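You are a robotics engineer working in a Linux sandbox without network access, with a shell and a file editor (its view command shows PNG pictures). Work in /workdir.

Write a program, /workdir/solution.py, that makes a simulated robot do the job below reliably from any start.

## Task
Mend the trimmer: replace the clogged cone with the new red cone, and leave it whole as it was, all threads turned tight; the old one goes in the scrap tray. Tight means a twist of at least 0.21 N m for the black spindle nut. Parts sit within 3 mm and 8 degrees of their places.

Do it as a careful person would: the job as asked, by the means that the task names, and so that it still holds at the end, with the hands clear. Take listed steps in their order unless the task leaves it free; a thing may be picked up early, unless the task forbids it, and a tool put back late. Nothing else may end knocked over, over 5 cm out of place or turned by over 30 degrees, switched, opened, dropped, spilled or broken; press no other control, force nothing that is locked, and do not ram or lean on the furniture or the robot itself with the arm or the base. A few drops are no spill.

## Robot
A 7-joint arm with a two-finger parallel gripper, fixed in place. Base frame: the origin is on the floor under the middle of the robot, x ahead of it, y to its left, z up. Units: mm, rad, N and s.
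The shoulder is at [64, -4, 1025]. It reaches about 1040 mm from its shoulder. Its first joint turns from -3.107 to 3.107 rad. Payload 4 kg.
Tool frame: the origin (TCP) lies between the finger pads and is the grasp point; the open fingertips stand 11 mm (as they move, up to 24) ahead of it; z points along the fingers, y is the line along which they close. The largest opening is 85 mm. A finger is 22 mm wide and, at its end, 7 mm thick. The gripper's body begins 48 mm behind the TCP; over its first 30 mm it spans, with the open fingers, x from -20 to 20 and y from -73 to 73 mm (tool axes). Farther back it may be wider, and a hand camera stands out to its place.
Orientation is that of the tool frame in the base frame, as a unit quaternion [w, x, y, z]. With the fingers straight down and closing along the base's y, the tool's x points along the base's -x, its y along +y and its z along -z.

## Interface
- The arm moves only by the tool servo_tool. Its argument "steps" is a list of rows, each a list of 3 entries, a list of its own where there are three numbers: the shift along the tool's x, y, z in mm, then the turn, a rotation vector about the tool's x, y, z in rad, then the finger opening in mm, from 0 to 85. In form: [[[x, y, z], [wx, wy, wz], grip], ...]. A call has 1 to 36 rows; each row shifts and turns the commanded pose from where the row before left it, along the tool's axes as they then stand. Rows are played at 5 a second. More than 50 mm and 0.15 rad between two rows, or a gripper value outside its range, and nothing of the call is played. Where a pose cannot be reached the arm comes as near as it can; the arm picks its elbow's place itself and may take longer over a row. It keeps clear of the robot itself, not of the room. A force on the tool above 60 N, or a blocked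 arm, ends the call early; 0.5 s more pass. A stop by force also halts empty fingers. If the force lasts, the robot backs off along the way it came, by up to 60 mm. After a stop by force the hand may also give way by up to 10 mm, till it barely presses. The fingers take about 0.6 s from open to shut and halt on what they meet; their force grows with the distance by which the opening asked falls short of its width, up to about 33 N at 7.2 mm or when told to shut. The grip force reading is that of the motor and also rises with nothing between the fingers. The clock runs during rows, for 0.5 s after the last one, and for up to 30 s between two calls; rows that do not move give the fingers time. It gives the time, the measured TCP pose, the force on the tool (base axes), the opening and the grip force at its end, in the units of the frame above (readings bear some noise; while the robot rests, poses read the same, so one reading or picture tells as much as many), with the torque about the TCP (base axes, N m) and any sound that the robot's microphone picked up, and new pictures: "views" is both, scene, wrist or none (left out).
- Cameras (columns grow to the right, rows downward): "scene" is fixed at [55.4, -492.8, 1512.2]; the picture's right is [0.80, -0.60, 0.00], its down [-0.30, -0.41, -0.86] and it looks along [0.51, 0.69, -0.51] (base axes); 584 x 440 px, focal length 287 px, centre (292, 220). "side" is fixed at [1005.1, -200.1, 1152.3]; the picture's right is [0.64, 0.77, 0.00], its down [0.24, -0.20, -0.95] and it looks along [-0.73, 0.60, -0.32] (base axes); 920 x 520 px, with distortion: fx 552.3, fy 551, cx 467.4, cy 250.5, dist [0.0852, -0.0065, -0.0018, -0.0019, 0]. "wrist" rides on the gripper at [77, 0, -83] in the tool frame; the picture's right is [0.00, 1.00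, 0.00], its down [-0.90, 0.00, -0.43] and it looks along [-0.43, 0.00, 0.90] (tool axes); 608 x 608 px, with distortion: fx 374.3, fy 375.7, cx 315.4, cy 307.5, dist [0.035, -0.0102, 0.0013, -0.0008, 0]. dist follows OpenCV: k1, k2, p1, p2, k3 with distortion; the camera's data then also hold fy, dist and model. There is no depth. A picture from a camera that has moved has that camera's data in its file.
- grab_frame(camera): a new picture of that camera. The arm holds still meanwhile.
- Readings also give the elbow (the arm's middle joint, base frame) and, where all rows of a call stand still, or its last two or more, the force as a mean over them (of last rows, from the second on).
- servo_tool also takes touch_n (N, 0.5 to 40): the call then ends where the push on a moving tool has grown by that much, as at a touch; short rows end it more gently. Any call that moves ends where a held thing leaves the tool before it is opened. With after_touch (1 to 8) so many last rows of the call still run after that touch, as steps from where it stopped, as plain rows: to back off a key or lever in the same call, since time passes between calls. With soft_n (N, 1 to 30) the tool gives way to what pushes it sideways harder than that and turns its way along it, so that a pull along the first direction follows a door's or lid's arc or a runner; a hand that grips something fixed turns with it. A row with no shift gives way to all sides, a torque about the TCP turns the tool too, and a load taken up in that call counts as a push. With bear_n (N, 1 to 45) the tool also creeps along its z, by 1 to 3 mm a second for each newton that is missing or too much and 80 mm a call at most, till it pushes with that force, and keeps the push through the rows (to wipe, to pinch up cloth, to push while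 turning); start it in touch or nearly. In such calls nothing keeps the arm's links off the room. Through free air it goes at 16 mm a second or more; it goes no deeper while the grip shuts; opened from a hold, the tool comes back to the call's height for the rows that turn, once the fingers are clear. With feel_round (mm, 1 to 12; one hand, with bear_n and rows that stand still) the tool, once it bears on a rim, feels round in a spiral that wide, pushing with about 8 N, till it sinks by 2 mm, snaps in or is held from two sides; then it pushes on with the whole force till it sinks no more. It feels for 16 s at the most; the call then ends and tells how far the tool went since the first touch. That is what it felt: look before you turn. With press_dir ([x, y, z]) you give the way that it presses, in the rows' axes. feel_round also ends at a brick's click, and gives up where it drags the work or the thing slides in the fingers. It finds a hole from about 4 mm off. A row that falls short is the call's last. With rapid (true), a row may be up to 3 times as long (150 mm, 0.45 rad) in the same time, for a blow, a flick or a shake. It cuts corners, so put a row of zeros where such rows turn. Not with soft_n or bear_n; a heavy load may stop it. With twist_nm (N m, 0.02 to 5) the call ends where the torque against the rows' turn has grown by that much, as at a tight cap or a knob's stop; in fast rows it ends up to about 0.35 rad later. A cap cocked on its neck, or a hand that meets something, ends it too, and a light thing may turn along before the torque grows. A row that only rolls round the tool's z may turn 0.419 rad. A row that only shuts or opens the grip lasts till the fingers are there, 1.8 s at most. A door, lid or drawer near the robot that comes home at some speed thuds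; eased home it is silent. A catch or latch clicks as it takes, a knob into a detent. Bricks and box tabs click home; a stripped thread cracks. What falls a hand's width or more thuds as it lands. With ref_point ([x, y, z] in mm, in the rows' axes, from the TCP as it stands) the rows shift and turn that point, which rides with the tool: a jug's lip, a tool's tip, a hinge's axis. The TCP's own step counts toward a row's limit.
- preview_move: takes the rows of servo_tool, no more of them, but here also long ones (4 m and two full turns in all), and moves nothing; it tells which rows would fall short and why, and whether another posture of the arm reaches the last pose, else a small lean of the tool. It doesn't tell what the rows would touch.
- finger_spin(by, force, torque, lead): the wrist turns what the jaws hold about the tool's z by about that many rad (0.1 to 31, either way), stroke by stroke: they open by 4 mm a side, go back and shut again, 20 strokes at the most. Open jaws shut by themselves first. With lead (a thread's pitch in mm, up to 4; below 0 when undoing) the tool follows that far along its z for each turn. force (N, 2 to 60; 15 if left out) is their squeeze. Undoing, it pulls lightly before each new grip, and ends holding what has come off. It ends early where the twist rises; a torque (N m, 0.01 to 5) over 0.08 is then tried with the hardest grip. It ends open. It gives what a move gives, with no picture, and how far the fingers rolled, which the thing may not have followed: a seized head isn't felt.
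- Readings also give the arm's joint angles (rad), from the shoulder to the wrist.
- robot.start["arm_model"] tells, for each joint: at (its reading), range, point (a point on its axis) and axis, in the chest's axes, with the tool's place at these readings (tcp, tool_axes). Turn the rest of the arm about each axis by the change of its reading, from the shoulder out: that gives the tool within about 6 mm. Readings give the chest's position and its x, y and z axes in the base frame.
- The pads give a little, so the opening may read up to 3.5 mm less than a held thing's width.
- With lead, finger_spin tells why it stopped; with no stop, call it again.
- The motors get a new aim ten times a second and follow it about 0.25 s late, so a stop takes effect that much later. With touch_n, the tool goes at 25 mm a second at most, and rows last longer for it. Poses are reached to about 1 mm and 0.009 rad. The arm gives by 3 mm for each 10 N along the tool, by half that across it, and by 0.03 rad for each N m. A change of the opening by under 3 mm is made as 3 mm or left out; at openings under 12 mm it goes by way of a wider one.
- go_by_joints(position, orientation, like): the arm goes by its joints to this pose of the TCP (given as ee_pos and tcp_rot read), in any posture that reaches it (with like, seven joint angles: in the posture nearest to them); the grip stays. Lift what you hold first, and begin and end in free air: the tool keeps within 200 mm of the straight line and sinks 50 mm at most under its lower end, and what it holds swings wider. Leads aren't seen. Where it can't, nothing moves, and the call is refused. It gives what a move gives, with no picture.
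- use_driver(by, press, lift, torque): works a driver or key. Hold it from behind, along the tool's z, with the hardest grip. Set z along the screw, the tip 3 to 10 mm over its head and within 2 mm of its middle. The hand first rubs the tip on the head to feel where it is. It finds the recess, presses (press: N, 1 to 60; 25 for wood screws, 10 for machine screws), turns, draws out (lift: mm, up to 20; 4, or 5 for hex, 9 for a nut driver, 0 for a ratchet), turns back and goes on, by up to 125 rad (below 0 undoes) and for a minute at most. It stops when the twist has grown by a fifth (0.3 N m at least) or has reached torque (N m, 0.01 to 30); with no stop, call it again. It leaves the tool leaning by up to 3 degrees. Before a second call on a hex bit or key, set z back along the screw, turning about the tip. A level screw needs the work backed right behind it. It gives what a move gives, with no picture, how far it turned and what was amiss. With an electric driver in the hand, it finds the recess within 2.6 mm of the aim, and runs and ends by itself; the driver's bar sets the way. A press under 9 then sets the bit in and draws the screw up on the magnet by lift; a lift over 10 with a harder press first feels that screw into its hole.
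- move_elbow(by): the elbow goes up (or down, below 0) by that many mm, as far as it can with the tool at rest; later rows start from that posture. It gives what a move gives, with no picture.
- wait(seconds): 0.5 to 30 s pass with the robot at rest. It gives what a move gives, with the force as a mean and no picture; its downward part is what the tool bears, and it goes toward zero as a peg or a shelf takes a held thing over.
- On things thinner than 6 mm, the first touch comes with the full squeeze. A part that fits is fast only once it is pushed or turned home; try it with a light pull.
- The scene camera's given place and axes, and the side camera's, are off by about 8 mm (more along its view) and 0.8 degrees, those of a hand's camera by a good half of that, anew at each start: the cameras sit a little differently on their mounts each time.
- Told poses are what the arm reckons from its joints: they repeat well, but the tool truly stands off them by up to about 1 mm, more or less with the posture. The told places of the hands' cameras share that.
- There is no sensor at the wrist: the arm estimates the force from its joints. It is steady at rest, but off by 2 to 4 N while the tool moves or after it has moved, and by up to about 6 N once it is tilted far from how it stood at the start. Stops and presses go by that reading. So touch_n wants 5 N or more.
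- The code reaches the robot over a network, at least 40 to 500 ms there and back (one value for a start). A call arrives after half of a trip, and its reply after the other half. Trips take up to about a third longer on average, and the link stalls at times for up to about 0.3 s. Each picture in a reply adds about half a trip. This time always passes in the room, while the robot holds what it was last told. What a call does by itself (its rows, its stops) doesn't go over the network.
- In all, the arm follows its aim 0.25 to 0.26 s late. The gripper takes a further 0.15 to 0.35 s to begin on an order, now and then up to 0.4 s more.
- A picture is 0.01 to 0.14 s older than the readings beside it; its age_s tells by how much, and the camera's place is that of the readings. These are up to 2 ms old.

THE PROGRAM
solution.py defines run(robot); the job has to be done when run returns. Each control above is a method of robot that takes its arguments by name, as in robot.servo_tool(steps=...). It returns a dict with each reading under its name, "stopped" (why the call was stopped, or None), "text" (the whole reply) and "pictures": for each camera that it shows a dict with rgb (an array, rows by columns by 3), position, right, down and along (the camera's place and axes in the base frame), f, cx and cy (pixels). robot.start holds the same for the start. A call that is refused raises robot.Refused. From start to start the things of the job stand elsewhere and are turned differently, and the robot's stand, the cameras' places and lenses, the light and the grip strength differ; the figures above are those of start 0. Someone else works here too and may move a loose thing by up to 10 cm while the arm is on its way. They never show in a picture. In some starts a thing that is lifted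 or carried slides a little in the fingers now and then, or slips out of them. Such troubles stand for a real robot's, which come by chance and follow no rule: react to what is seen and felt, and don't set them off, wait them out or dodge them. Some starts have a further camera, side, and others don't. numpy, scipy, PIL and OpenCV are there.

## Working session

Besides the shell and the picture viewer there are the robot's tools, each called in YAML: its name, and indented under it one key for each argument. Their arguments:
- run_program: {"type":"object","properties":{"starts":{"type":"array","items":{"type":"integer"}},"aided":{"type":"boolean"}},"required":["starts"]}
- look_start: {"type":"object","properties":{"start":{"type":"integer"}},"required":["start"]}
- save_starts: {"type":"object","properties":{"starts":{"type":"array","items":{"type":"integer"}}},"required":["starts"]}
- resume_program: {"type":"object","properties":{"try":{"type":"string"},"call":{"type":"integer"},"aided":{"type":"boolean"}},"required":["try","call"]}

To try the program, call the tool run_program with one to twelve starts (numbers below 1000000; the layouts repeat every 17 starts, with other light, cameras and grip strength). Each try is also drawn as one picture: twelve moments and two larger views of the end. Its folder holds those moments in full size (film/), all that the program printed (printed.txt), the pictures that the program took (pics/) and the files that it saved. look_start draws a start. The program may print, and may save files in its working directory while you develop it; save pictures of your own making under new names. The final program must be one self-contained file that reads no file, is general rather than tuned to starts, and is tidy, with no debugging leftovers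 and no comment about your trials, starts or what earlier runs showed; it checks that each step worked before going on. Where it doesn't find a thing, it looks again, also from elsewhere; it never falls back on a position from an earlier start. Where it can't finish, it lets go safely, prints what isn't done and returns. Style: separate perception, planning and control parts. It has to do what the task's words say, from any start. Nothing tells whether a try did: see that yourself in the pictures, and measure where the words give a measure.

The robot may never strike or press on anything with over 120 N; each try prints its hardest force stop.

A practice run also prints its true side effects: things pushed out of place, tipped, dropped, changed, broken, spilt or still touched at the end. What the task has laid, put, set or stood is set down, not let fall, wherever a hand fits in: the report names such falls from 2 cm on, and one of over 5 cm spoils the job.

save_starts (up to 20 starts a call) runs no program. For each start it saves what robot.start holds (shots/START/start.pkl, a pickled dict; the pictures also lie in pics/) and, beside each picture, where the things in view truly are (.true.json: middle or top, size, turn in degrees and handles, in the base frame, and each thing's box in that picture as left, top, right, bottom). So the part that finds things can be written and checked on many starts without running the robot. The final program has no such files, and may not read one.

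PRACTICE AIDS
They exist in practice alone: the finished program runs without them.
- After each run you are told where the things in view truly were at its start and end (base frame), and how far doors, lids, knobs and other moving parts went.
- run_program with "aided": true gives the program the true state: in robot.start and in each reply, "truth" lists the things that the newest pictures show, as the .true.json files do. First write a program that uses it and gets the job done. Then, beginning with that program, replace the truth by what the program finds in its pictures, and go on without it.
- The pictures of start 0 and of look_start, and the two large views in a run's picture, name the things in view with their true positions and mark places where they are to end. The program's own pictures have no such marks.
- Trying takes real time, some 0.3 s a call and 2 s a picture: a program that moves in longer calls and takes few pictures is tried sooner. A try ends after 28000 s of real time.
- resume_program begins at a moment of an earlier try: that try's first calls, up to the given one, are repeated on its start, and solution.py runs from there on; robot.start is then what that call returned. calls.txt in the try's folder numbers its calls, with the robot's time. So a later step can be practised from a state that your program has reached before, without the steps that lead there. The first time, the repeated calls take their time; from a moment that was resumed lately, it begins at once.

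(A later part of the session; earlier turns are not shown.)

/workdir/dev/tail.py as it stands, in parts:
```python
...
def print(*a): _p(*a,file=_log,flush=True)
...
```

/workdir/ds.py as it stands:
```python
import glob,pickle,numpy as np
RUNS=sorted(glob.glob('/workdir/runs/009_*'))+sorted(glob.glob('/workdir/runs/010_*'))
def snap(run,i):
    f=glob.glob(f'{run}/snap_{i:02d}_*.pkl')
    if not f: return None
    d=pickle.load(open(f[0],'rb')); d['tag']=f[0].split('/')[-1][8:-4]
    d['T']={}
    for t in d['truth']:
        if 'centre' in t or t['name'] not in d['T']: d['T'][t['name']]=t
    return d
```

run_program:
  starts: [51,52,53,54,55,56,57,58,59,60,61,62]
  aided: true

```text
start 51: the program ran to its end; ended at 382 s after 103 calls; force stops 0; side effects: none; picture: runs/012_start51/film.png
truly, at the start (base frame, mm): red cone middle [409.0, 604.0, 758.0], turned -16.0 degrees; steel flange middle [505.0, 364.0, 864.0], turned -45.0 degrees; black spindle nut middle [505.0, 364.0, 877.0], turned -45.0 degrees; clogged cone middle [505.0, 364.0, 842.0], turned -45.0 degrees; scrap tray top [629.0, 219.0, 744.0], turned -45.0 degrees; arch trimmer middle [505.0, 364.0, 811.0], turned -45.0 degrees; dial middle [509.0, 594.0, 788.0], turned to 0.0 degrees (shut 0.0, open 355.0); scrap tray middle [629.0, 219.0, 752.0], turned -45.0 degrees; cast brush middle [629.0, 446.0, 748.0], turned -37.0 degrees; kitchen timer middle [509.0, 594.0, 757.0], turned -45.0 degrees
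truly, at the end (base frame, mm): red cone middle [455.0, 463.0, 752.0], turned -8.0 degrees; steel flange middle [478.0, 399.0, 824.0], turned -134.0 degrees; black spindle nut middle [532.0, 333.0, 828.0], turned 144.0 degrees; clogged cone middle [629.0, 222.0, 762.0], turned 40.0 degrees; scrap tray top [629.0, 219.0, 744.0], turned -45.0 degrees; dial middle [509.0, 594.0, 788.0], turned to 0.0 degrees (shut 0.0, open 355.0); arch trimmer middle [505.0, 364.0, 811.0], turned -45.0 degrees; kitchen timer middle [509.0, 594.0, 757.0], turned -45.0 degrees; cast brush middle [629.0, 446.0, 748.0], turned -37.0 degrees; curing time dial middle [539.0, 751.0, 825.0], turned to 0.0 degrees (shut 0.0, open 270.0); start key middle [536.0, 764.0, 784.0], slid to -0.0 (shut 0.0, open 2.0); bath time dial middle [748.0, 614.0, 775.0], turned to 0.0 degrees (shut 0.0, open 270.0); curing box door middle [461.0, 830.0, 815.0], turned to 0.0 degrees (shut 0.0, open 115.0); bath lid middle [785.0, 672.0, 880.0], turned -45.0 degrees; scrap tray middle [629.0, 219.0, 752.0], turned -45.0 degrees; bath go key middle [783.0, 588.0, 775.0], slid to -0.0 (shut 0.0, open 2.0)
truly, parts that move: dial turns from 0 (shut) to 355 (open) degrees: 0 at the start, 0 to 0 on the way, 0 at the end; kitchen scale tare button slides from 0 (shut) to 2 (open) mm: -0 at the start, -0 to -0 on the way, -0 at the end; bath time dial turns from 0 (shut) to 270 (open) degrees: 0 at the start, 0 to 0 on the way, 0 at the end; curing time dial turns from 0 (shut) to 270 (open) degrees: 0 at the start, 0 to 0 on the way, 0 at the end; bath go key slides from 0 (shut) to 2 (open) mm: -0 at the start, -0 to -0 on the way, -0 at the end; top blue cabinet drawer slides from 0 (shut) to 315 (open) mm: 0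 at the start, 0 to 0 on the way, 0 at the end; start key slides from 0 (shut) to 2 (open) mm: -0 at the start, -0 to -0 on the way, -0 at the end; curing box door turns from 0 (shut) to 115 (open) degrees: 0 at the start, 0 to 0 on the way, 0 at the end

start 52: the program ran to its end; ended at 356 s after 100 calls; force stops 0; side effects: none; picture: runs/012_start52/film.png
truly, at the start (base frame, mm): red cone middle [394.0, 518.0, 758.0], turned 156.0 degrees; steel flange middle [611.0, 400.0, 864.0], turned -45.0 degrees; black spindle nut middle [611.0, 400.0, 877.0], turned -45.0 degrees; clogged cone middle [611.0, 400.0, 842.0], turned -45.0 degrees; scrap tray top [735.0, 255.0, 744.0], turned -45.0 degrees; arch trimmer middle [611.0, 400.0, 811.0], turned -45.0 degrees
truly, at the end (base frame, mm): red cone middle [394.0, 518.0, 758.0], turned 156.0 degrees; steel flange middle [585.0, 436.0, 824.0], turned -133.0 degrees; black spindle nut middle [635.0, 367.0, 828.0], turned 140.0 degrees; clogged cone middle [578.0, 377.0, 838.0], turned 40.0 degrees; scrap tray top [735.0, 255.0, 744.0], turned -45.0 degrees; arch trimmer middle [611.0, 400.0, 811.0], turned -45.0 degrees; cast brush middle [735.0, 481.0, 748.0], turned -37.0 degrees; scrap tray middle [735.0, 255.0, 752.0], turned -45.0 degrees; dial middle [615.0, 630.0, 788.0], turned to 0.0 degrees (shut 0.0, open 355.0); kitchen timer middle [615.0, 630.0, 757.0], turned -45.0 degrees; kitchen scale tare button middle [940.0, 268.0, 759.0], slid to -0.0 (shut 0.0, open 2.0); bath time dial middle [854.0, 650.0, 775.0], turned to 0.0 degrees (shut 0.0, open 270.0)
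truly, parts that move: kitchen scale tare button slides from 0 (shut) to 2 (open) mm: -0 at the start, -0 to -0 on the way, -0 at the end; dial turns from 0 (shut) to 355 (open) degrees: 0 at the start, 0 to 0 on the way, 0 at the end; bath time dial turns from 0 (shut) to 270 (open) degrees: 0 at the start, 0 to 0 on the way, 0 at the end; bath go key slides from 0 (shut) to 2 (open) mm: -0 at the start, -0 to -0 on the way, -0 at the end; curing time dial turns from 0 (shut) to 270 (open) degrees: 0 at the start, 0 to 0 on the way, 0 at the end; top blue cabinet drawer slides from 0 (shut) to 315 (open) mm: 0 at the start, 0 to 0 on the way, 0 at the end; start key slides from 0 (shut) to 2 (open) mm: -0 at the start, -0 to -0 on the way, -0 at the end; curing box door turns from 0 (shut) to 115 (open) degrees: 0 at the start, 0 to 0 on the way, 0 at the end

start 53: the program ran to its end; ended at 656 s after 156 calls; force stops 0; side effects: none; picture: runs/012_start53/film.png
truly, at the start (base frame, mm): red cone middle [452.0, 488.0, 758.0], turned 12.0 degrees; steel flange middle [505.0, 364.0, 864.0], turned -45.0 degrees; black spindle nut middle [505.0, 364.0, 877.0], turned -45.0 degrees; clogged cone middle [505.0, 364.0, 842.0], turned -45.0 degrees; scrap tray top [629.0, 219.0, 744.0], turned -45.0 degrees
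truly, at the end (base frame, mm): red cone middle [505.0, 365.0, 842.0], turned 27.0 degrees; steel flange middle [505.0, 364.0, 864.0], turned -45.0 degrees; black spindle nut middle [505.0, 364.0, 877.0], turned -49.0 degrees; clogged cone middle [630.0, 222.0, 762.0], turned 37.0 degrees; scrap tray top [629.0, 219.0, 744.0], turned -45.0 degrees; arch trimmer middle [505.0, 364.0, 811.0], turned -45.0 degrees; cast brush middle [629.0, 446.0, 748.0], turned -37.0 degrees; dial middle [509.0, 594.0, 788.0], turned to 0.0 degrees (shut 0.0, open 355.0); scrap tray middle [629.0, 219.0, 752.0], turned -45.0 degrees; kitchen timer middle [509.0, 594.0, 757.0], turned -45.0 degrees; bath time dial middle [748.0, 614.0, 775.0], turned to 0.0 degrees (shut 0.0, open 270.0); bath go key middle [783.0, 588.0, 775.0], slid to -0.0 (shut 0.0, open 2.0); curing time dial middle [539.0, 751.0, 825.0], turned to 0.0 degrees (shut 0.0, open 270.0); kitchen scale middle [855.0, 333.0, 749.0], turned -45.0 degrees; bath lid middle [785.0, 672.0, 880.0], turned -45.0 degrees
truly, parts that move: kitchen scale tare button slides from 0 (shut) to 2 (open) mm: -0 at the start, -0 to -0 on the way, -0 at the end; dial turns from 0 (shut) to 355 (open) degrees: 0 at the start, 0 to 0 on the way, 0 at the end; bath time dial turns from 0 (shut) to 270 (open) degrees: 0 at the start, 0 to 0 on the way, 0 at the end; bath go key slides from 0 (shut) to 2 (open) mm: -0 at the start, -0 to -0 on the way, -0 at the end; curing time dial turns from 0 (shut) to 270 (open) degrees: 0 at the start, 0 to 0 on the way, 0 at the end; start key slides from 0 (shut) to 2 (open) mm: -0 at the start, -0 to -0 on the way, -0 at the end; curing box door turns from 0 (shut) to 115 (open) degrees: 0 at the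 start, 0 to 0 on the way, 0 at the end

start 54: the program ran to its end; ended at 730 s after 158 calls; force stops 0; side effects: none; picture: runs/012_start54/film.png
truly, at the start (base frame, mm): red cone middle [460.0, 331.0, 758.0], turned -10.0 degrees; steel flange middle [576.0, 294.0, 864.0], turned -45.0 degrees; black spindle nut middle [576.0, 294.0, 877.0], turned -45.0 degrees; clogged cone middle [576.0, 294.0, 842.0], turned -45.0 degrees; scrap tray top [700.0, 149.0, 744.0], turned -45.0 degrees
truly, at the end (base frame, mm): red cone middle [576.0, 294.0, 842.0], turned -47.0 degrees; steel flange middle [577.0, 294.0, 864.0], turned -45.0 degrees; black spindle nut middle [576.0, 294.0, 877.0], turned 124.0 degrees; clogged cone middle [701.0, 152.0, 762.0], turned 50.0 degrees; scrap tray top [700.0, 149.0, 744.0], turned -45.0 degrees; arch trimmer middle [576.0, 294.0, 811.0], turned -45.0 degrees; cast brush middle [700.0, 375.0, 748.0], turned -37.0 degrees; dial middle [580.0, 523.0, 788.0], turned to 0.0 degrees (shut 0.0, open 355.0); scrap tray middle [700.0, 149.0, 752.0], turned -45.0 degrees; kitchen timer middle [580.0, 523.0, 757.0], turned -45.0 degrees; bath time dial middle [819.0, 543.0, 775.0], turned to 0.0 degrees (shut 0.0, open 270.0); bath go key middle [854.0, 518.0, 775.0], slid to -0.0 (shut 0.0, open 2.0); curing time dial middle [609.0, 681.0, 825.0], turned to 0.0 degrees (shut 0.0, open 270.0); kitchen scale tare button middle [904.0, 162.0, 759.0], slid to -0.0 (shut 0.0, open 2.0); kitchen scale middle [926.0, 262.0, 749.0], turned -45.0 degrees; bath lid middle [855.0, 601.0, 880.0], turned -45.0 degrees
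truly, parts that move: kitchen scale tare button slides from 0 (shut) to 2 (open) mm: -0 at the start, -0 to -0 on the way, -0 at the end; dial turns from 0 (shut) to 355 (open) degrees: 0 at the start, 0 to 0 on the way, 0 at the end; bath time dial turns from 0 (shut) to 270 (open) degrees: 0 at the start, 0 to 0 on the way, 0 at the end; curing time dial turns from 0 (shut) to 270 (open) degrees: 0 at the start, 0 to 0 on the way, 0 at the end; bath go key slides from 0 (shut) to 2 (open) mm: -0 at the start, -0 to -0 on the way, -0 at the end; top blue cabinet drawer slides from 0 (shut) to 315 (open) mm: 0 at the start, 0 to 0 on the way, 0 at the end; start key slides from 0 (shut) to 2 (open) mm: -0 at the start, -0 to -0 on the way, -0 at the end; curing box door turns from 0 (shut) to 115 (open) degrees: 0 at the start, 0 to 0 on the way, 0 at the end

start 55: the program ran to its end; ended at 409 s after 101 calls; force stops 0; side effects: none; picture: runs/012_start55/film.png
truly, at the start (base frame, mm): red cone middle [372.0, 561.0, 758.0], turned -17.0 degrees; steel flange middle [541.0, 470.0, 864.0], turned -45.0 degrees; black spindle nut middle [541.0, 470.0, 877.0], turned -45.0 degrees; clogged cone middle [541.0, 470.0, 842.0], turned -45.0 degrees; scrap tray top [665.0, 325.0, 744.0], turned -45.0 degrees; arch trimmer middle [541.0, 470.0, 811.0], turned -45.0 degrees; scrap tray middle [665.0, 325.0, 752.0], turned -45.0 degrees
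truly, at the end (base frame, mm): red cone middle [364.0, 534.0, 752.0], turned -16.0 degrees; steel flange middle [511.0, 500.0, 824.0], turned -135.0 degrees; black spindle nut middle [569.0, 441.0, 828.0], turned 136.0 degrees; clogged cone middle [663.0, 323.0, 762.0], turned -123.0 degrees; scrap tray top [665.0, 325.0, 744.0], turned -45.0 degrees; arch trimmer middle [541.0, 470.0, 811.0], turned -45.0 degrees; dial middle [544.0, 700.0, 788.0], turned to 0.0 degrees (shut 0.0, open 355.0); kitchen timer middle [544.0, 700.0, 757.0], turned -45.0 degrees; cast brush middle [665.0, 552.0, 748.0], turned -37.0 degrees; curing time dial middle [574.0, 857.0, 825.0], turned to 0.0 degrees (shut 0.0, open 270.0); start key middle [572.0, 870.0, 784.0], slid to -0.0 (shut 0.0, open 2.0); curing box door middle [497.0, 936.0, 815.0], turned to 0.0 degrees (shut 0.0, open 115.0)
truly, parts that move: kitchen scale tare button slides from 0 (shut) to 2 (open) mm: -0 at the start, -0 to -0 on the way, -0 at the end; dial turns from 0 (shut) to 355 (open) degrees: 0 at the start, 0 to 0 on the way, 0 at the end; bath time dial turns from 0 (shut) to 270 (open) degrees: 0 at the start, 0 to 0 on the way, 0 at the end; bath go key slides from 0 (shut) to 2 (open) mm: -0 at the start, -0 to -0 on the way, -0 at the end; curing time dial turns from 0 (shut) to 270 (open) degrees: 0 at the start, 0 to 0 on the way, 0 at the end; top blue cabinet drawer slides from 0 (shut) to 315 (open) mm: 0 at the start, 0 to 0 on the way, 0 at the end; start key slides from 0 (shut) to 2 (open) mm: -0 at the start, -0 to -0 on the way, -0 at the end; curing box door turns from 0 (shut) to 115 (open) degrees: 0 at the start, 0 to 0 on the way, 0 at the end

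start 56: the program ran to its end; ended at 649 s after 149 calls; force stops 0; side effects: none; picture: runs/012_start56/film.png
truly, at the start (base frame, mm): red cone middle [397.0, 354.0, 758.0], turned -74.0 degrees; steel flange middle [505.0, 294.0, 864.0], turned -45.0 degrees; black spindle nut middle [505.0, 294.0, 877.0], turned -45.0 degrees; clogged cone middle [505.0, 294.0, 842.0], turned -45.0 degrees; scrap tray top [629.0, 149.0, 744.0], turned -45.0 degrees; dial middle [509.0, 523.0, 788.0], turned to 0.0 degrees (shut 0.0, open 355.0)
truly, at the end (base frame, mm): red cone middle [505.0, 294.0, 842.0], turned -118.0 degrees; steel flange middle [505.0, 294.0, 864.0], turned -42.0 degrees; black spindle nut middle [505.0, 294.0, 877.0], turned -47.0 degrees; clogged cone middle [629.0, 147.0, 762.0], turned -111.0 degrees; scrap tray top [629.0, 149.0, 744.0], turned -45.0 degrees; arch trimmer middle [505.0, 294.0, 811.0], turned -45.0 degrees; cast brush middle [629.0, 375.0, 748.0], turned -37.0 degrees; dial middle [509.0, 523.0, 788.0], turned to 0.0 degrees (shut 0.0, open 355.0); scrap tray middle [629.0, 149.0, 752.0], turned -45.0 degrees; kitchen timer middle [509.0, 523.0, 757.0], turned -45.0 degrees; bath time dial middle [748.0, 543.0, 775.0], turned to 0.0 degrees (shut 0.0, open 270.0); bath go key middle [783.0, 518.0, 775.0], slid to -0.0 (shut 0.0, open 2.0); curing time dial middle [539.0, 681.0, 825.0], turned to 0.0 degrees (shut 0.0, open 270.0); kitchen scale tare button middle [834.0, 162.0, 759.0], slid to -0.0 (shut 0.0, open 2.0); kitchen scale middle [855.0, 262.0, 749.0], turned -45.0 degrees; bath lid middle [785.0, 601.0, 880.0], turned -45.0 degrees
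truly, parts that move: dial turns from 0 (shut) to 355 (open) degrees: 0 at the start, 0 to 0 on the way, 0 at the end; kitchen scale tare button slides from 0 (shut) to 2 (open) mm: -0 at the start, -0 to -0 on the way, -0 at the end; bath time dial turns from 0 (shut) to 270 (open) degrees: 0 at the start, 0 to 0 on the way, 0 at the end; bath go key slides from 0 (shut) to 2 (open) mm: -0 at the start, -0 to -0 on the way, -0 at the end; curing time dial turns from 0 (shut) to 270 (open) degrees: 0 at the start, 0 to 0 on the way, 0 at the end; top blue cabinet drawer slides from 0 (shut) to 315 (open) mm: 0 at the start, 0 to 0 on the way, 0 at the end; start key slides from 0 (shut) to 2 (open) mm: -0 at the start, -0 to -0 on the way, -0 at the end; curing box door turns from 0 (shut) to 115 (open) degrees: 0 at the start, 0 to 0 on the way, 0 at the end

start 57: the program ran to its end; ended at 674 s after 159 calls; force stops 0; side effects: none; picture: runs/012_start57/film.png
truly, at the start (base frame, mm): red cone middle [599.0, 115.0, 758.0], turned 85.0 degrees; steel flange middle [565.0, 0.0, 864.0], turned -90.0 degrees; black spindle nut middle [565.0, 0.0, 877.0], turned -90.0 degrees; clogged cone middle [565.0, 0.0, 842.0], turned -90.0 degrees; scrap tray top [550.0, -190.0, 744.0], turned -90.0 degrees; arch trimmer middle [565.0, 0.0, 811.0], turned -90.0 degrees; scrap tray middle [550.0, -190.0, 752.0], turned -90.0 degrees; cast brush middle [710.0, -30.0, 748.0], turned -82.0 degrees; dial middle [730.0, 160.0, 788.0], turned to 0.0 degrees (shut 0.0, open 355.0); kitchen timer middle [730.0, 160.0, 757.0], turned -90.0 degrees
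truly, at the end (base frame, mm): red cone middle [565.0, 0.0, 842.0], turned -74.0 degrees; steel flange middle [565.0, 0.0, 864.0], turned 76.0 degrees; black spindle nut middle [565.0, 0.0, 877.0], turned -112.0 degrees; clogged cone middle [551.0, -188.0, 762.0], turned -10.0 degrees; scrap tray top [550.0, -190.0, 744.0], turned -90.0 degrees; arch trimmer middle [565.0, 0.0, 811.0], turned -90.0 degrees; cast brush middle [710.0, -30.0, 748.0], turned -82.0 degrees; dial middle [730.0, 160.0, 788.0], turned to 0.0 degrees (shut 0.0, open 355.0); scrap tray middle [550.0, -190.0, 752.0], turned -90.0 degrees; kitchen timer middle [730.0, 160.0, 757.0], turned -90.0 degrees; bath time dial middle [913.0, 5.0, 775.0], turned to 0.0 degrees (shut 0.0, open 270.0); curing time dial middle [862.0, 250.0, 825.0], turned to 0.0 degrees (shut 0.0, open 270.0); kitchen scale middle [790.0, -270.0, 749.0], turned -90.0 degrees; bath lid middle [980.0, 20.0, 880.0], turned -90.0 degrees
truly, parts that move: dial turns from 0 (shut) to 355 (open) degrees: 0 at the start, 0 to 0 on the way, 0 at the end; kitchen scale tare button slides from 0 (shut) to 2 (open) mm: -0 at the start, -0 to -0 on the way, -0 at the end; bath time dial turns from 0 (shut) to 270 (open) degrees: 0 at the start, 0 to 0 on the way, 0 at the end; curing time dial turns from 0 (shut) to 270 (open) degrees: 0 at the start, 0 to 0 on the way, 0 at the end; bath go key slides from 0 (shut) to 2 (open) mm: -0 at the start, -0 to -0 on the way, -0 at the end; top blue cabinet drawer slides from 0 (shut) to 315 (open) mm: 0 at the start, 0 to 0 on the way, 0 at the end; start key slides from 0 (shut) to 2 (open) mm: -0 at the start, -0 to -0 on the way, -0 at the end; curing box door turns from 0 (shut)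 to 115 (open) degrees: 0 at the start, 0 to 0 on the way, 0 at the end

start 58: the program ran to its end; ended at 482 s after 126 calls; force stops 0; side effects: none; picture: runs/012_start58/film.png
truly, at the start (base frame, mm): red cone middle [303.0, 335.0, 758.0], turned 160.0 degrees; steel flange middle [399.0, 400.0, 864.0], turned -45.0 degrees; black spindle nut middle [399.0, 400.0, 877.0], turned -45.0 degrees; clogged cone middle [399.0, 400.0, 842.0], turned -45.0 degrees; scrap tray top [523.0, 255.0, 744.0], turned -45.0 degrees; arch trimmer middle [399.0, 400.0, 811.0], turned -45.0 degrees; dial middle [403.0, 629.0, 788.0], turned to 0.0 degrees (shut 0.0, open 355.0); kitchen timer middle [403.0, 629.0, 757.0], turned -45.0 degrees
truly, at the end (base frame, mm): red cone middle [303.0, 335.0, 758.0], turned 160.0 degrees; steel flange middle [369.0, 426.0, 824.0], turned 45.0 degrees; black spindle nut middle [433.0, 372.0, 828.0], turned 133.0 degrees; clogged cone middle [372.0, 365.0, 838.0], turned 35.0 degrees; scrap tray top [523.0, 255.0, 744.0], turned -45.0 degrees; arch trimmer middle [399.0, 400.0, 811.0], turned -45.0 degrees; scrap tray middle [523.0, 255.0, 752.0], turned -45.0 degrees; cast brush middle [523.0, 481.0, 748.0], turned -37.0 degrees; dial middle [403.0, 629.0, 788.0], turned to 0.0 degrees (shut 0.0, open 355.0); kitchen timer middle [403.0, 629.0, 757.0], turned -45.0 degrees; kitchen scale tare button middle [728.0, 268.0, 759.0], slid to -0.0 (shut 0.0, open 2.0)
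truly, parts that move: dial turns from 0 (shut) to 355 (open) degrees: 0 at the start, 0 to 0 on the way, 0 at the end; kitchen scale tare button slides from 0 (shut) to 2 (open) mm: -0 at the start, -0 to -0 on the way, -0 at the end; bath time dial turns from 0 (shut) to 270 (open) degrees: 0 at the start, 0 to 0 on the way, 0 at the end; curing time dial turns from 0 (shut) to 270 (open) degrees: 0 at the start, 0 to 0 on the way, 0 at the end; bath go key slides from 0 (shut) to 2 (open) mm: -0 at the start, -0 to -0 on the way, -0 at the end; top blue cabinet drawer slides from 0 (shut) to 315 (open) mm: 0 at the start, 0 to 0 on the way, 0 at the end; start key slides from 0 (shut) to 2 (open) mm: -0 at the start, -0 to -0 on the way, -0 at the end

start 59: the program ran to its end; ended at 713 s after 157 calls; force stops 0; side effects: none; picture: runs/012_start59/film.png
truly, at the start (base frame, mm): red cone middle [481.0, 512.0, 758.0], turned -83.0 degrees; steel flange middle [541.0, 400.0, 864.0], turned -45.0 degrees; black spindle nut middle [541.0, 400.0, 877.0], turned -45.0 degrees; clogged cone middle [541.0, 400.0, 842.0], turned -45.0 degrees; scrap tray top [665.0, 255.0, 744.0], turned -45.0 degrees
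truly, at the end (base frame, mm): red cone middle [541.0, 400.0, 842.0], turned -76.0 degrees; steel flange middle [541.0, 400.0, 864.0], turned -43.0 degrees; black spindle nut middle [541.0, 400.0, 877.0], turned -46.0 degrees; clogged cone middle [665.0, 259.0, 762.0], turned 45.0 degrees; scrap tray top [665.0, 255.0, 744.0], turned -45.0 degrees; arch trimmer middle [541.0, 400.0, 811.0], turned -45.0 degrees; cast brush middle [664.0, 481.0, 748.0], turned -37.0 degrees; dial middle [544.0, 630.0, 788.0], turned to 0.0 degrees (shut 0.0, open 355.0); scrap tray middle [665.0, 255.0, 752.0], turned -45.0 degrees; kitchen timer middle [544.0, 630.0, 757.0], turned -45.0 degrees; bath time dial middle [783.0, 650.0, 775.0], turned to 0.0 degrees (shut 0.0, open 270.0); bath go key middle [818.0, 624.0, 775.0], slid to -0.0 (shut 0.0, open 2.0); curing time dial middle [574.0, 787.0, 825.0], turned to 0.0 degrees (shut 0.0, open 270.0); kitchen scale tare button middle [869.0, 268.0, 759.0], slid to -0.0 (shut 0.0, open 2.0); kitchen scale middle [891.0, 368.0, 749.0], turned -45.0 degrees; bath lid middle [820.0, 707.0, 880.0], turned -45.0 degrees
truly, parts that move: kitchen scale tare button slides from 0 (shut) to 2 (open) mm: -0 at the start, -0 to -0 on the way, -0 at the end; dial turns from 0 (shut) to 355 (open) degrees: 0 at the start, 0 to 0 on the way, 0 at the end; bath time dial turns from 0 (shut) to 270 (open) degrees: 0 at the start, 0 to 0 on the way, 0 at the end; bath go key slides from 0 (shut) to 2 (open) mm: -0 at the start, -0 to -0 on the way, -0 at the end; curing time dial turns from 0 (shut) to 270 (open) degrees: 0 at the start, 0 to 0 on the way, 0 at the end; top blue cabinet drawer slides from 0 (shut) to 315 (open) mm: 0 at the start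, 0 to 0 on the way, 0 at the end; start key slides from 0 (shut) to 2 (open) mm: -0 at the start, -0 to -0 on the way, -0 at the end; curing box door turns from 0 (shut) to 115 (open) degrees: 0 at the start, 0 to 0 on the way, 0 at the end

start 60: the program ran to its end; ended at 665 s after 151 calls; force stops 0; side effects: none; picture: runs/012_start60/film.png
truly, at the start (base frame, mm): red cone middle [683.0, 118.0, 758.0], turned 143.0 degrees; steel flange middle [665.0, 0.0, 864.0], turned -90.0 degrees; black spindle nut middle [665.0, 0.0, 877.0], turned -90.0 degrees; clogged cone middle [665.0, 0.0, 842.0], turned -90.0 degrees; scrap tray top [650.0, -190.0, 744.0], turned -90.0 degrees
truly, at the end (base frame, mm): red cone middle [665.0, 0.0, 842.0], turned 144.0 degrees; steel flange middle [664.0, 0.0, 864.0], turned -80.0 degrees; black spindle nut middle [665.0, 0.0, 877.0], turned 66.0 degrees; clogged cone middle [648.0, -192.0, 762.0], turned -167.0 degrees; scrap tray top [650.0, -190.0, 744.0], turned -90.0 degrees; arch trimmer middle [665.0, 0.0, 811.0], turned -90.0 degrees; cast brush middle [810.0, -30.0, 748.0], turned -82.0 degrees; dial middle [830.0, 160.0, 788.0], turned to 0.0 degrees (shut 0.0, open 355.0); scrap tray middle [650.0, -190.0, 752.0], turned -90.0 degrees; kitchen timer middle [830.0, 160.0, 757.0], turned -90.0 degrees; bath time dial middle [1013.0, 5.0, 775.0], turned to 0.0 degrees (shut 0.0, open 270.0); kitchen scale tare button middle [804.0, -325.0, 759.0], slid to -0.0 (shut 0.0, open 2.0); kitchen scale middle [890.0, -270.0, 749.0], turned -90.0 degrees; bath lid middle [1080.0, 20.0, 880.0], turned -90.0 degrees
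truly, parts that move: kitchen scale tare button slides from 0 (shut) to 2 (open) mm: -0 at the start, -0 to -0 on the way, -0 at the end; dial turns from 0 (shut) to 355 (open) degrees: 0 at the start, 0 to 0 on the way, 0 at the end; bath time dial turns from 0 (shut) to 270 (open) degrees: 0 at the start, 0 to 0 on the way, 0 at the end; curing time dial turns from 0 (shut) to 270 (open) degrees: 0 at the start, 0 to 0 on the way, 0 at the end; bath go key slides from 0 (shut) to 2 (open) mm: -0 at the start, -0 to -0 on the way, -0 at the end; top blue cabinet drawer slides from 0 (shut) to 315 (open) mm: 0 at the start, 0 to 0 on the way, 0 at the end; curing box door turns from 0 (shut) to 115 (open) degrees: 0 at the start, 0 to 0 on the way, 0 at the end; second blue cabinet drawer slides from 0 (shut) to 315 (open) mm: 0 at the start, 0 to 0 on the way, 0 at the end

start 61: the program ran to its end; ended at 667 s after 154 calls; force stops 0; side effects: none; picture: runs/012_start61/film.png
truly, at the start (base frame, mm): red cone middle [502.0, 435.0, 758.0], turned -179.0 degrees; steel flange middle [576.0, 364.0, 864.0], turned -45.0 degrees; black spindle nut middle [576.0, 364.0, 877.0], turned -45.0 degrees; clogged cone middle [576.0, 364.0, 842.0], turned -45.0 degrees; scrap tray top [700.0, 219.0, 744.0], turned -45.0 degrees; arch trimmer middle [576.0, 364.0, 811.0], turned -45.0 degrees
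truly, at the end (base frame, mm): red cone middle [576.0, 364.0, 842.0], turned 0.0 degrees; steel flange middle [576.0, 364.0, 864.0], turned -42.0 degrees; black spindle nut middle [576.0, 364.0, 877.0], turned -48.0 degrees; clogged cone middle [700.0, 223.0, 762.0], turned 45.0 degrees; scrap tray top [700.0, 219.0, 744.0], turned -45.0 degrees; arch trimmer middle [576.0, 364.0, 811.0], turned -45.0 degrees; cast brush middle [700.0, 446.0, 748.0], turned -37.0 degrees; dial middle [580.0, 594.0, 788.0], turned to 0.0 degrees (shut 0.0, open 355.0); scrap tray middle [700.0, 219.0, 752.0], turned -45.0 degrees; kitchen timer middle [580.0, 594.0, 757.0], turned -45.0 degrees; bath time dial middle [819.0, 614.0, 775.0], turned to 0.0 degrees (shut 0.0, open 270.0); bath go key middle [854.0, 588.0, 775.0], slid to -0.0 (shut 0.0, open 2.0); curing time dial middle [609.0, 751.0, 825.0], turned to 0.0 degrees (shut 0.0, open 270.0); kitchen scale tare button middle [904.0, 233.0, 759.0], slid to -0.0 (shut 0.0, open 2.0); kitchen scale middle [926.0, 333.0, 749.0], turned -45.0 degrees; bath lid middle [855.0, 672.0, 880.0], turned -45.0 degrees
truly, parts that move: kitchen scale tare button slides from 0 (shut) to 2 (open) mm: -0 at the start, -0 to -0 on the way, -0 at the end; dial turns from 0 (shut) to 355 (open) degrees: 0 at the start, 0 to 0 on the way, 0 at the end; bath time dial turns from 0 (shut) to 270 (open) degrees: 0 at the start, 0 to 0 on the way, 0 at the end; curing time dial turns from 0 (shut) to 270 (open) degrees: 0 at the start, 0 to 0 on the way, 0 at the end; bath go key slides from 0 (shut) to 2 (open) mm: -0 at the start, -0 to -0 on the way, -0 at the end; top blue cabinet drawer slides from 0 (shut) to 315 (open) mm: 0 at the start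, 0 to 0 on the way, 0 at the end; start key slides from 0 (shut) to 2 (open) mm: -0 at the start, -0 to -0 on the way, -0 at the end; curing box door turns from 0 (shut) to 115 (open) degrees: 0 at the start, 0 to 0 on the way, 0 at the end

start 62: the program ran to its end; ended at 372 s after 94 calls; force stops 0; side effects: none; picture: runs/012_start62/film.png
truly, at the start (base frame, mm): red cone middle [483.0, 516.0, 758.0], turned 61.0 degrees; steel flange middle [612.0, 329.0, 864.0], turned -45.0 degrees; black spindle nut middle [612.0, 329.0, 877.0], turned -45.0 degrees; clogged cone middle [612.0, 329.0, 842.0], turned -45.0 degrees; scrap tray top [735.0, 184.0, 744.0], turned -45.0 degrees
truly, at the end (base frame, mm): red cone middle [483.0, 516.0, 758.0], turned 61.0 degrees; steel flange middle [590.0, 364.0, 824.0], turned -135.0 degrees; black spindle nut middle [633.0, 291.0, 828.0], turned 135.0 degrees; clogged cone middle [576.0, 308.0, 838.0], turned -126.0 degrees; scrap tray top [735.0, 184.0, 744.0], turned -45.0 degrees; arch trimmer middle [612.0, 329.0, 811.0], turned -45.0 degrees; cast brush middle [735.0, 410.0, 748.0], turned -37.0 degrees; scrap tray middle [735.0, 184.0, 752.0], turned -45.0 degrees; dial middle [615.0, 559.0, 788.0], turned to 0.0 degrees (shut 0.0, open 355.0); kitchen timer middle [615.0, 559.0, 757.0], turned -45.0 degrees; bath time dial middle [854.0, 579.0, 775.0], turned to 0.0 degrees (shut 0.0, open 270.0); curing time dial middle [645.0, 716.0, 825.0], turned to 0.0 degrees (shut 0.0, open 270.0)
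truly, parts that move: kitchen scale tare button slides from 0 (shut) to 2 (open) mm: -0 at the start, -0 to -0 on the way, -0 at the end; dial turns from 0 (shut) to 355 (open) degrees: 0 at the start, 0 to 0 on the way, 0 at the end; bath time dial turns from 0 (shut) to 270 (open) degrees: 0 at the start, 0 to 0 on the way, 0 at the end; bath go key slides from 0 (shut) to 2 (open) mm: -0 at the start, -0 to -0 on the way, -0 at the end; curing time dial turns from 0 (shut) to 270 (open) degrees: 0 at the start, 0 to 0 on the way, 0 at the end; top blue cabinet drawer slides from 0 (shut) to 315 (open) mm: 0 at the start, 0 to 0 on the way, 0 at the end; start key slides from 0 (shut) to 2 (open) mm: -0 at the start, -0 to -0 on the way, -0 at the end; curing box door turns from 0 (shut) to 115 (open) degrees: 0 at the start, 0 to 0 on the way, 0 at the end
```

```bash
cd /workdir; for s in 51 52 53 54 55 56 57 58 59 60 61 62; do echo == $s; grep -E 'Trying|Stopped|Done|Error|REFUSED' runs/012_start$s/log.txt | cut -c1-130; done; cat runs/012_start5[12]/printed.txt | cut -c1-300
```

```text
== 51
Trying again: the red cone slipped out of the fingers.
Stopped: the hand can't get at the red cone. Not done: put on the red cone; put on the flange; screw the nut on tight.
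== 52
Trying again: the clogged cone slipped out of the fingers.
Trying again: the hand can't set the clogged cone down there.
Trying again: the hand can't set the clogged cone down there.
Trying again: the hand can't set the clogged cone down there.
Trying again: the hand can't set the clogged cone down there.
Trying again: the hand can't set the clogged cone down there.
Trying again: the hand can't set the clogged cone down there.
Stopped: the clogged cone couldn't be brought to its place. Not done: put the clogged cone in the scrap tray; put on the red cone;
== 53
Done: the red cone is fitted, the nut is tight and the clogged cone is in the tray.
== 54
Done: the red cone is fitted, the nut is tight and the clogged cone is in the tray.
== 55
Trying again: the red cone slipped out of the fingers.
Stopped: the hand can't get at the red cone. Not done: put on the red cone; put on the flange; screw the nut on tight.
== 56
Done: the red cone is fitted, the nut is tight and the clogged cone is in the tray.
== 57
Done: the red cone is fitted, the nut is tight and the clogged cone is in the tray.
== 58
Trying again: the place for the clogged cone isn't as it was.
Trying again: the place for the clogged cone isn't as it was.
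Trying again: the place for the clogged cone isn't as it was.
Trying again: the place for the clogged cone isn't as it was.
Trying again: the place for the clogged cone isn't as it was.
Trying again: the place for the clogged cone isn't as it was.
Trying again: the place for the clogged cone isn't as it was.
Stopped: the clogged cone couldn't be brought to its place. Not done: put the clogged cone in the scrap tray; put on the red cone;
== 59
Done: the red cone is fitted, the nut is tight and the clogged cone is in the tray.
== 60
Done: the red cone is fitted, the nut is tight and the clogged cone is in the tray.
== 61
Done: the red cone is fitted, the nut is tight and the clogged cone is in the tray.
== 62
Trying again: the hand can't set the clogged cone down there.
Trying again: the hand can't set the clogged cone down there.
Trying again: the hand can't set the clogged cone down there.
Trying again: the hand can't set the clogged cone down there.
Trying again: the hand can't set the clogged cone down there.
Trying again: the hand can't set the clogged cone down there.
Trying again: the hand can't set the clogged cone down there.
Stopped: the clogged cone couldn't be brought to its place. Not done: put the clogged cone in the scrap tray; put on the red cone;
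```

```bash
cd /workdir && tail -n 32 runs/012_start52/log.txt | cut -c1-220
```

```text
 77 servo 1 t324.7 [609.8, 402.4, 939.3] F[0.6, 0.4, -0.1] w84.8/0.1 q7 -1.47 e1228 
 78 servo 1 t325.8 [610.1, 402.1, 939.3] F[-0.1, 1.0, -0.3] w45.9/0.1 q7 -1.47 e1228 
 79 servo 3{'touch_n': 6} t329.9 [610.5, 401.4, 852.9] F[-0.8, 1.1, 1.5] w45.9/0.1 q7 -1.45 e1219 
 80 servo 1 t331.7 [610.4, 401.4, 853.9] F[-1.1, 0.8, 2.9] w26.1/45.0 q7 -1.45 e1222 
     HOLD clogged cone [ 0.1 -0.  29.6] 0.0 26.1
 81 servo 4 t333.1 [610.3, 400.7, 938.8] F[0.4, 1.2, -0.5] w26.1/44.6 q7 -1.46 e1232 
 82 servo 5 t335.5 [703.1, 247.6, 938.9] F[-0.5, 1.2, 0.1] w26.1/44.7 q7 -1.44 e1215 
 83 LOOK spindle [635.0, 367.0, 828.0] t0; steel [585.0, 436.0, 824.0] t0; clogged [704.0, 246.0, 927.0] t1; red [394.0, 518.0, 758.0] t0;
Trying again: the hand can't set the clogged cone down there.
 84 servo 1 t337.2 [703.5, 246.5, 939.8] F[-0.2, 1.3, 0.0] w26.1/44.8 q7 -1.41 e1214 
 85 LOOK spindle [635.0, 367.0, 828.0] t0; steel [585.0, 436.0, 824.0] t0; clogged [705.0, 245.0, 928.0] t1; red [394.0, 518.0, 758.0] t0;
Trying again: the hand can't set the clogged cone down there.
 86 servo 1 t338.2 [703.1, 247.5, 939.2] F[0.0, 0.9, -0.2] w26.1/45.0 q7 -1.38 e1214 
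 87 LOOK spindle [635.0, 367.0, 828.0] t0; steel [585.0, 436.0, 824.0] t0; clogged [704.0, 246.0, 927.0] t1; red [394.0, 518.0, 758.0] t0;
Trying again: the hand can't set the clogged cone down there.
 88 servo 1 t339.1 [703.3, 247.4, 939.4] F[0.0, 0.9, 0.0] w26.1/45.1 q7 -1.35 e1214 
 89 LOOK spindle [635.0, 367.0, 828.0] t0; steel [585.0, 436.0, 824.0] t0; clogged [704.0, 246.0, 927.0] t1; red [394.0, 518.0, 758.0] t0;
Trying again: the hand can't set the clogged cone down there.
 90 servo 1 t340.0 [703.9, 247.0, 940.0] F[-0.4, 1.0, 0.0] w26.1/44.6 q7 -1.32 e1212 
 91 LOOK spindle [635.0, 367.0, 828.0] t0; steel [585.0, 436.0, 824.0] t0; clogged [705.0, 245.0, 929.0] t0; red [394.0, 518.0, 758.0] t0;
Trying again: the hand can't set the clogged cone down there.
 92 servo 1 t341.0 [703.5, 247.0, 939.1] F[-0.9, 1.3, -0.3] w26.1/44.6 q7 -1.29 e1211 
 93 LOOK spindle [635.0, 367.0, 828.0] t0; steel [585.0, 436.0, 824.0] t0; clogged [705.0, 245.0, 927.0] t0; red [394.0, 518.0, 758.0] t0;
Trying again: the hand can't set the clogged cone down there.
Stopped: the clogged cone couldn't be brought to its place. Not done: put the clogged cone in the scrap tray; put on the red cone; put on the flange; screw the nut on tight.
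 94 servo 12 t344.2 [575.6, 376.4, 939.2] F[0.6, 1.1, -0.8] w26.1/44.7 q7 -0.06 e1289 
 95 servo 2{'touch_n': 8} t347.4 [575.8, 376.2, 875.9] F[0.2, 1.8, 0.0] w26.1/45.0 q7 -0.06 e1275 
 96 servo 19{'touch_n': 6} t351.3 [576.1, 376.3, 850.1] F[-0.5, 1.6, 0.5] w26.1/44.8 q7 -0.06 e1267 stopped in row 17: the force on the tool changed by as much as was asked; the commanded pose now lie
 97 servo 1 t352.5 [576.1, 376.3, 850.0] F[-0.2, 1.6, -0.1] w46.5/0.0 q7 -0.06 e1267 
 98 servo 4 t353.9 [576.0, 376.5, 939.2] F[1.1, 1.8, 0.0] w46.9/0.1 q7 -0.05 e1287 
 99 servo 1 t355.2 [576.1, 376.5, 939.3] F[1.0, 1.9, 0.5] w85.1/0.1 q7 -0.05 e1287 
100 servo 2 t356.2 [576.2, 376.1, 999.1] F[1.3, 1.9, 0.2] w85.1/0.0 q7 -0.08 e1293 
```

```bash
cd /workdir && for s in 51 55; do echo == $s; tail -n 22 runs/012_start$s/log.txt | cut -c1-220; done; echo; sed -n '/HOLD clogged/,+12p' runs/012_start52/log.txt | head -14 | cut -c1-220;  sed -n '/HOLD clogged/,+12p' runs/012_start58/log.txt | head -14 | cut -c1-220
```

```text
== 51
 89 servo 4{'touch_n': 8} t363.6 [406.7, 604.8, 815.4] F[-0.8, -0.4, 0.9] w45.9/0.1 q7 -0.80 e1229 
 90 LOOK spindle [532.0, 333.0, 828.0] t0; steel [478.0, 399.0, 824.0] t0; clogged [629.0, 222.0, 762.0] t0; red [409.0, 604.0, 758.0] t0;
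     find_in_place ('red cone', ('bench', [408.1, 605.4, 739.8], ''), [0.93])
 91 servo 2{'touch_n': 6} t366.3 [406.8, 605.4, 771.1] F[-0.4, -1.5, 1.5] w45.9/0.0 q7 -0.81 e1210 
 92 LOOK spindle [532.0, 333.0, 828.0] t0; steel [478.0, 399.0, 824.0] t0; clogged [629.0, 222.0, 762.0] t0; red [409.0, 604.0, 758.0] t0;
     find_in_place ('red cone', ('bench', [408.2, 605.5, 739.8], ''), [0.85])
 93 servo 1 t368.5 [406.8, 605.5, 771.1] F[-0.4, -1.3, 1.5] w25.5/42.9 q7 -0.81 e1210 
     HOLD red cone [-3.4  0.  31.2] 0.15 25.5
 94 servo 7 t370.5 [405.5, 604.6, 939.0] F[-0.8, 0.2, -1.7] w25.5/42.5 q7 -0.76 e1263 
 95 servo 9 t372.6 [477.4, 433.3, 939.7] F[-0.7, -1.3, -2.6] w0.0/25.3 q7 -1.31 e1332 heard: thud | stopped in row 7: the held thing left the tool; the commanded pose is now the measured one
Trying again: the red cone slipped out of the fingers.
 96 servo 1 t374.4 [477.4, 433.4, 939.6] F[-0.8, -1.3, -2.6] w85.3/0.1 q7 -1.31 e1332 
 97 servo 2 t375.6 [477.0, 433.2, 939.9] F[-1.1, -1.4, -2.5] w85.3/0.0 q7 -1.26 e1325 
 98 LOOK spindle [532.0, 333.0, 828.0] t0; steel [478.0, 399.0, 824.0] t0; clogged [629.0, 222.0, 762.0] t0; red [455.0, 463.0, 752.0] t96;
     find_part ('red cone', ('bench', [458.7, 481.6, 753.8], [-0.27, -0.96, -0.11]))
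 99 servo 2 t377.5 [458.4, 481.8, 939.2] F[0.5, -1.0, -1.1] w85.3/0.0 q7 -1.23 e1303 
100 LOOK spindle [532.0, 333.0, 828.0] t0; steel [478.0, 399.0, 824.0] t0; clogged [629.0, 222.0, 762.0] t0; red [455.0, 463.0, 752.0] t96;
     find_part ('red cone', ('bench', [458.9, 481.3, 753.8], [-0.28, -0.95, -0.11]))
Stopped: the hand can't get at the red cone. Not done: put on the red cone; put on the flange; screw the nut on tight.
101 servo 1 t379.7 [458.6, 481.6, 939.8] F[-0.2, -0.8, -1.2] w46.2/0.0 q7 -1.23 e1303 
102 servo 1 t381.2 [458.6, 481.6, 939.8] F[-0.2, -0.8, -1.2] w85.3/0.1 q7 -1.23 e1303 
103 servo 2 t382.3 [459.0, 481.1, 1000.4] F[-0.2, -1.7, -0.3] w85.3/0.0 q7 -1.20 e1310 
== 55
     find_part ('red cone', ('bench', [371.5, 561.5, 740.4], ''))
 87 servo 4 t383.1 [370.8, 560.9, 940.7] F[1.6, -2.4, 0.2] w85.2/0.1 q7 -0.23 e1285 
 88 servo 1 t384.6 [371.0, 560.8, 940.6] F[1.6, -2.3, 0.4] w46.4/0.0 q7 -0.23 e1285 
 89 servo 4{'touch_n': 8} t390.5 [371.5, 561.1, 814.3] F[0.4, -0.2, 0.0] w46.4/0.0 q7 -0.25 e1250 
 90 LOOK spindle [569.0, 441.0, 828.0] t0; steel [511.0, 500.0, 824.0] t0; clogged [663.0, 323.0, 762.0] t0; red [372.0, 561.0, 758.0] t0;
     find_in_place ('red cone', ('bench', [371.6, 561.5, 740.4], ''), [0.92])
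 91 servo 2{'touch_n': 6} t393.9 [372.1, 561.4, 769.9] F[-0.6, -3.4, 1.7] w46.4/0.0 q7 -0.26 e1228 
 92 LOOK spindle [569.0, 441.0, 828.0] t0; steel [511.0, 500.0, 824.0] t0; clogged [663.0, 323.0, 762.0] t0; red [372.0, 561.0, 758.0] t0;
     find_in_place ('red cone', ('bench', [371.8, 561.6, 740.4], ''), [0.82])
 93 servo 1 t396.1 [372.1, 561.4, 770.1] F[-0.5, -3.1, 1.6] w26.0/41.6 q7 -0.26 e1229 
     HOLD red cone [ 0.  -0.  29.5] 0.0 26.0
 94 servo 7 t397.8 [371.5, 561.3, 862.0] F[0.5, -0.7, 0.2] w0.0/33.3 q7 -0.25 e1267 stopped in row 4: the held thing left the tool; the commanded pose is now the measured one
Trying again: the red cone slipped out of the fingers.
 95 servo 4 t399.4 [371.0, 561.2, 940.8] F[-0.6, -2.5, 0.8] w0.0/33.9 q7 -0.24 e1284 
 96 servo 1 t401.4 [371.3, 561.2, 940.3] F[-0.4, -2.8, 1.0] w85.2/0.1 q7 -0.24 e1284 
 97 servo 1 t402.5 [372.2, 561.9, 940.8] F[-0.6, -1.8, 0.4] w85.2/0.0 q7 -0.28 e1284 
 98 LOOK spindle [569.0, 441.0, 828.0] t0; steel [511.0, 500.0, 824.0] t0; clogged [663.0, 323.0, 762.0] t0; red [364.0, 534.0, 752.0] t96;
     find_part ('red cone', ('bench', [367.9, 551.1, 754.4], [-0.28, -0.95, -0.11]))
Stopped: the hand can't get at the red cone. Not done: put on the red cone; put on the flange; screw the nut on tight.
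 99 servo 1 t405.5 [372.0, 561.1, 940.5] F[-0.1, -1.9, 0.3] w46.0/0.0 q7 -0.28 e1284 
100 servo 1 t407.2 [372.0, 561.1, 940.5] F[0.1, -2.0, 0.4] w85.2/0.1 q7 -0.28 e1284 
101 servo 2 t408.7 [371.8, 561.1, 1000.5] F[-0.1, -0.1, 0.0] w85.2/0.2 q7 -0.31 e1289 

     HOLD clogged cone [ 0.1 -0.  29.8] 0.0 26.1
 73 servo 4 t321.2 [611.5, 400.5, 938.9] F[0.1, 1.3, 0.8] w0.0/35.6 q7 -1.46 e1228 stopped in row 4: the held thing left the tool; the commanded pose is now the measured one
Trying again: the clogged cone slipped out of the fingers.
 74 servo 1 t322.8 [611.6, 400.1, 939.2] F[0.1, 1.2, 0.4] w84.8/0.1 q7 -1.46 e1228 
 75 servo 1 t323.6 [611.7, 400.0, 939.2] F[0.4, 1.2, 0.6] w84.8/0.0 q7 -1.43 e1228 
 76 LOOK spindle [635.0, 367.0, 828.0] t0; steel [585.0, 436.0, 824.0] t0; clogged [612.0, 399.0, 842.0] t0; red [394.0, 518.0, 758.0] t0;
     find_part ('clogged cone', ('spindle', [610.5, 401.4, 823.3], ''))
 77 servo 1 t324.7 [609.8, 402.4, 939.3] F[0.6, 0.4, -0.1] w84.8/0.1 q7 -1.47 e1228 
 78 servo 1 t325.8 [610.1, 402.1, 939.3] F[-0.1, 1.0, -0.3] w45.9/0.1 q7 -1.47 e1228 
 79 servo 3{'touch_n': 6} t329.9 [610.5, 401.4, 852.9] F[-0.8, 1.1, 1.5] w45.9/0.1 q7 -1.45 e1219 
 80 servo 1 t331.7 [610.4, 401.4, 853.9] F[-1.1, 0.8, 2.9] w26.1/45.0 q7 -1.45 e1222 
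     HOLD clogged cone [ 0.1 -0.  29.6] 0.0 26.1
 81 servo 4 t333.1 [610.3, 400.7, 938.8] F[0.4, 1.2, -0.5] w26.1/44.6 q7 -1.46 e1232 
     HOLD clogged cone [-0.1 -0.  29.8] 0.0 25.2
 75 servo 4 t377.0 [400.5, 399.4, 940.7] F[1.0, 0.7, -0.3] w25.2/34.1 q7 -1.33 e1373 
 76 servo 5 t378.9 [525.3, 253.1, 939.7] F[-0.3, 1.1, 0.9] w25.2/34.3 q7 -1.21 e1369 
 77 LOOK spindle [433.0, 372.0, 828.0] t0; steel [369.0, 426.0, 824.0] t0; clogged [524.0, 254.0, 927.0] t1; red [303.0, 335.0, 758.0] t0;
 78 servo 12 t382.8 [524.2, 256.5, 939.5] F[1.0, 0.0, 0.5] w25.2/33.9 q7 0.20 e1369 
 79 servo 4{'touch_n': 8} t389.2 [523.7, 256.5, 801.1] F[0.2, -0.2, 1.1] w25.2/33.9 q7 0.17 e1320 
 80 LOOK spindle [433.0, 372.0, 828.0] t0; steel [369.0, 426.0, 824.0] t0; clogged [522.0, 255.0, 789.0] t0; red [303.0, 335.0, 758.0] t0;
     over_tray_floor False
Trying again: the place for the clogged cone isn't as it was.
 81 servo 6 t392.0 [524.0, 256.1, 940.3] F[1.2, 1.4, -0.9] w24.8/33.9 q7 0.20 e1369 
 82 servo 1 t393.1 [523.7, 256.3, 939.7] F[1.2, 0.6, -1.1] w24.8/33.6 q7 0.12 e1369 
 83 LOOK spindle [433.0, 372.0, 828.0] t0; steel [369.0, 426.0, 824.0] t0; clogged [522.0, 255.0, 926.0] t0; red [303.0, 335.0, 758.0] t0;
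 84 servo 1 t395.0 [523.9, 254.3, 940.7] F[0.8, 1.9, 0.8] w24.8/33.6 q7 0.20 e1370 
```

```bash
cd /workdir && python - <<'E'
import pickle,numpy as np
s=pickle.load(open('shots/0/start.pkl','rb'))
m=s['arm_model']
for k,v in m.items(): print(k,v)
E
ls runs/012_start58/pics | tail -22; cat mont.py; cat dev/lib.py
```

```text
at [0.83427, 0.04782, -0.0103, 1.46293, 0.00052, 1.63101, 2.29668]
range [[-3.05433, 3.05433], [-2.19911, 2.19911], [-3.05433, 3.05433], [0.03491, 2.53073], [-3.05433, 3.05433], [-2.04204, 2.04204], [-3.05433, 3.05433]]
point [[60.0, 0.0, -128.4], [64.0, -3.6, 0.0], [75.5, -0.5, 210.1], [77.4, 11.2, 420.3], [210.8, 171.0, 432.8], [280.9, 250.2, 439.2], [280.8, 250.3, 271.7]]
axis [[0.0, 0.0, 1.0], [-0.7409, 0.6717, 0.0], [-0.0321, -0.0354, -0.9989], [-0.7477, 0.664, 0.0005], [-0.6629, -0.7463, -0.06], [-0.7477, 0.6641, 0.0], [0.0002, 0.0001, 1.0]]
slides [False, False, False, False, False, False, False]
tcp [280.7, 250.3, 129.7]
tool_axes [[-1.0, 0.0004, 0.0002], [0.0004, 1.0, -0.0001], [-0.0002, -0.0001, -1.0]]
104_wrist.json
104_wrist.png
108_wrist.json
108_wrist.png
111_wrist.json
111_wrist.png
114_wrist.json
114_wrist.png
117_wrist.json
117_wrist.png
121_wrist.json
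121_wrist.png
124_wrist.json
124_wrist.png
127_wrist.json
127_wrist.png
131_wrist.json
131_wrist.png
134_wrist.json
134_wrist.png
137_wrist.json
137_wrist.png
import cv2,numpy as np,pickle
def mont(ims,cols,path):
    h=max(i.shape[0] for i in ims);w=max(i.shape[1] for i in ims)
    rows=(len(ims)+cols-1)//cols
    M=np.zeros((rows*h,cols*w,3),np.uint8)
    for k,i in enumerate(ims):
        M[k//cols*h:k//cols*h+i.shape[0],k%cols*w:k%cols*w+i.shape[1]]=i
    cv2.imwrite(path,M)
if __name__=='__main__':
    for cam,cols in(('wrist',3),('side',2),('scene',3)):
        ims=[]
        for s in range(17):
            d=pickle.load(open(f'shots/{s}/start.pkl','rb'))
            im=d['pictures'][cam]['rgb'][...,::-1].copy()
            cv2.putText(im,str(s),(5,25),0,1,(0,255,255),2)
            ims.append(im)
        mont(ims[:9],cols,f'/tmp/{cam}_a.png');mont(ims[9:],cols,f'/tmp/{cam}_b.png')
import sys,types; sys.path[:0]=['/workdir','/workdir/dev']
from ds import *
exec(''.join(open(f'/workdir/src/{n}.py').read() for n in ('a_head','b_perc')))
def cal(run):
    return pickle.load(open(f'/tmp/cal_{run.split("start")[-1]}.pkl','rb'))
def site_of(run):
    m,n,h,tc,th=cal(run); return m,Site(n,740.,h,Tray(tc,th))
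NAME={NUT:'black spindle nut',FLANGE:'steel flange',OLD_CONE:'clogged cone',NEW_CONE:'red cone'}
```

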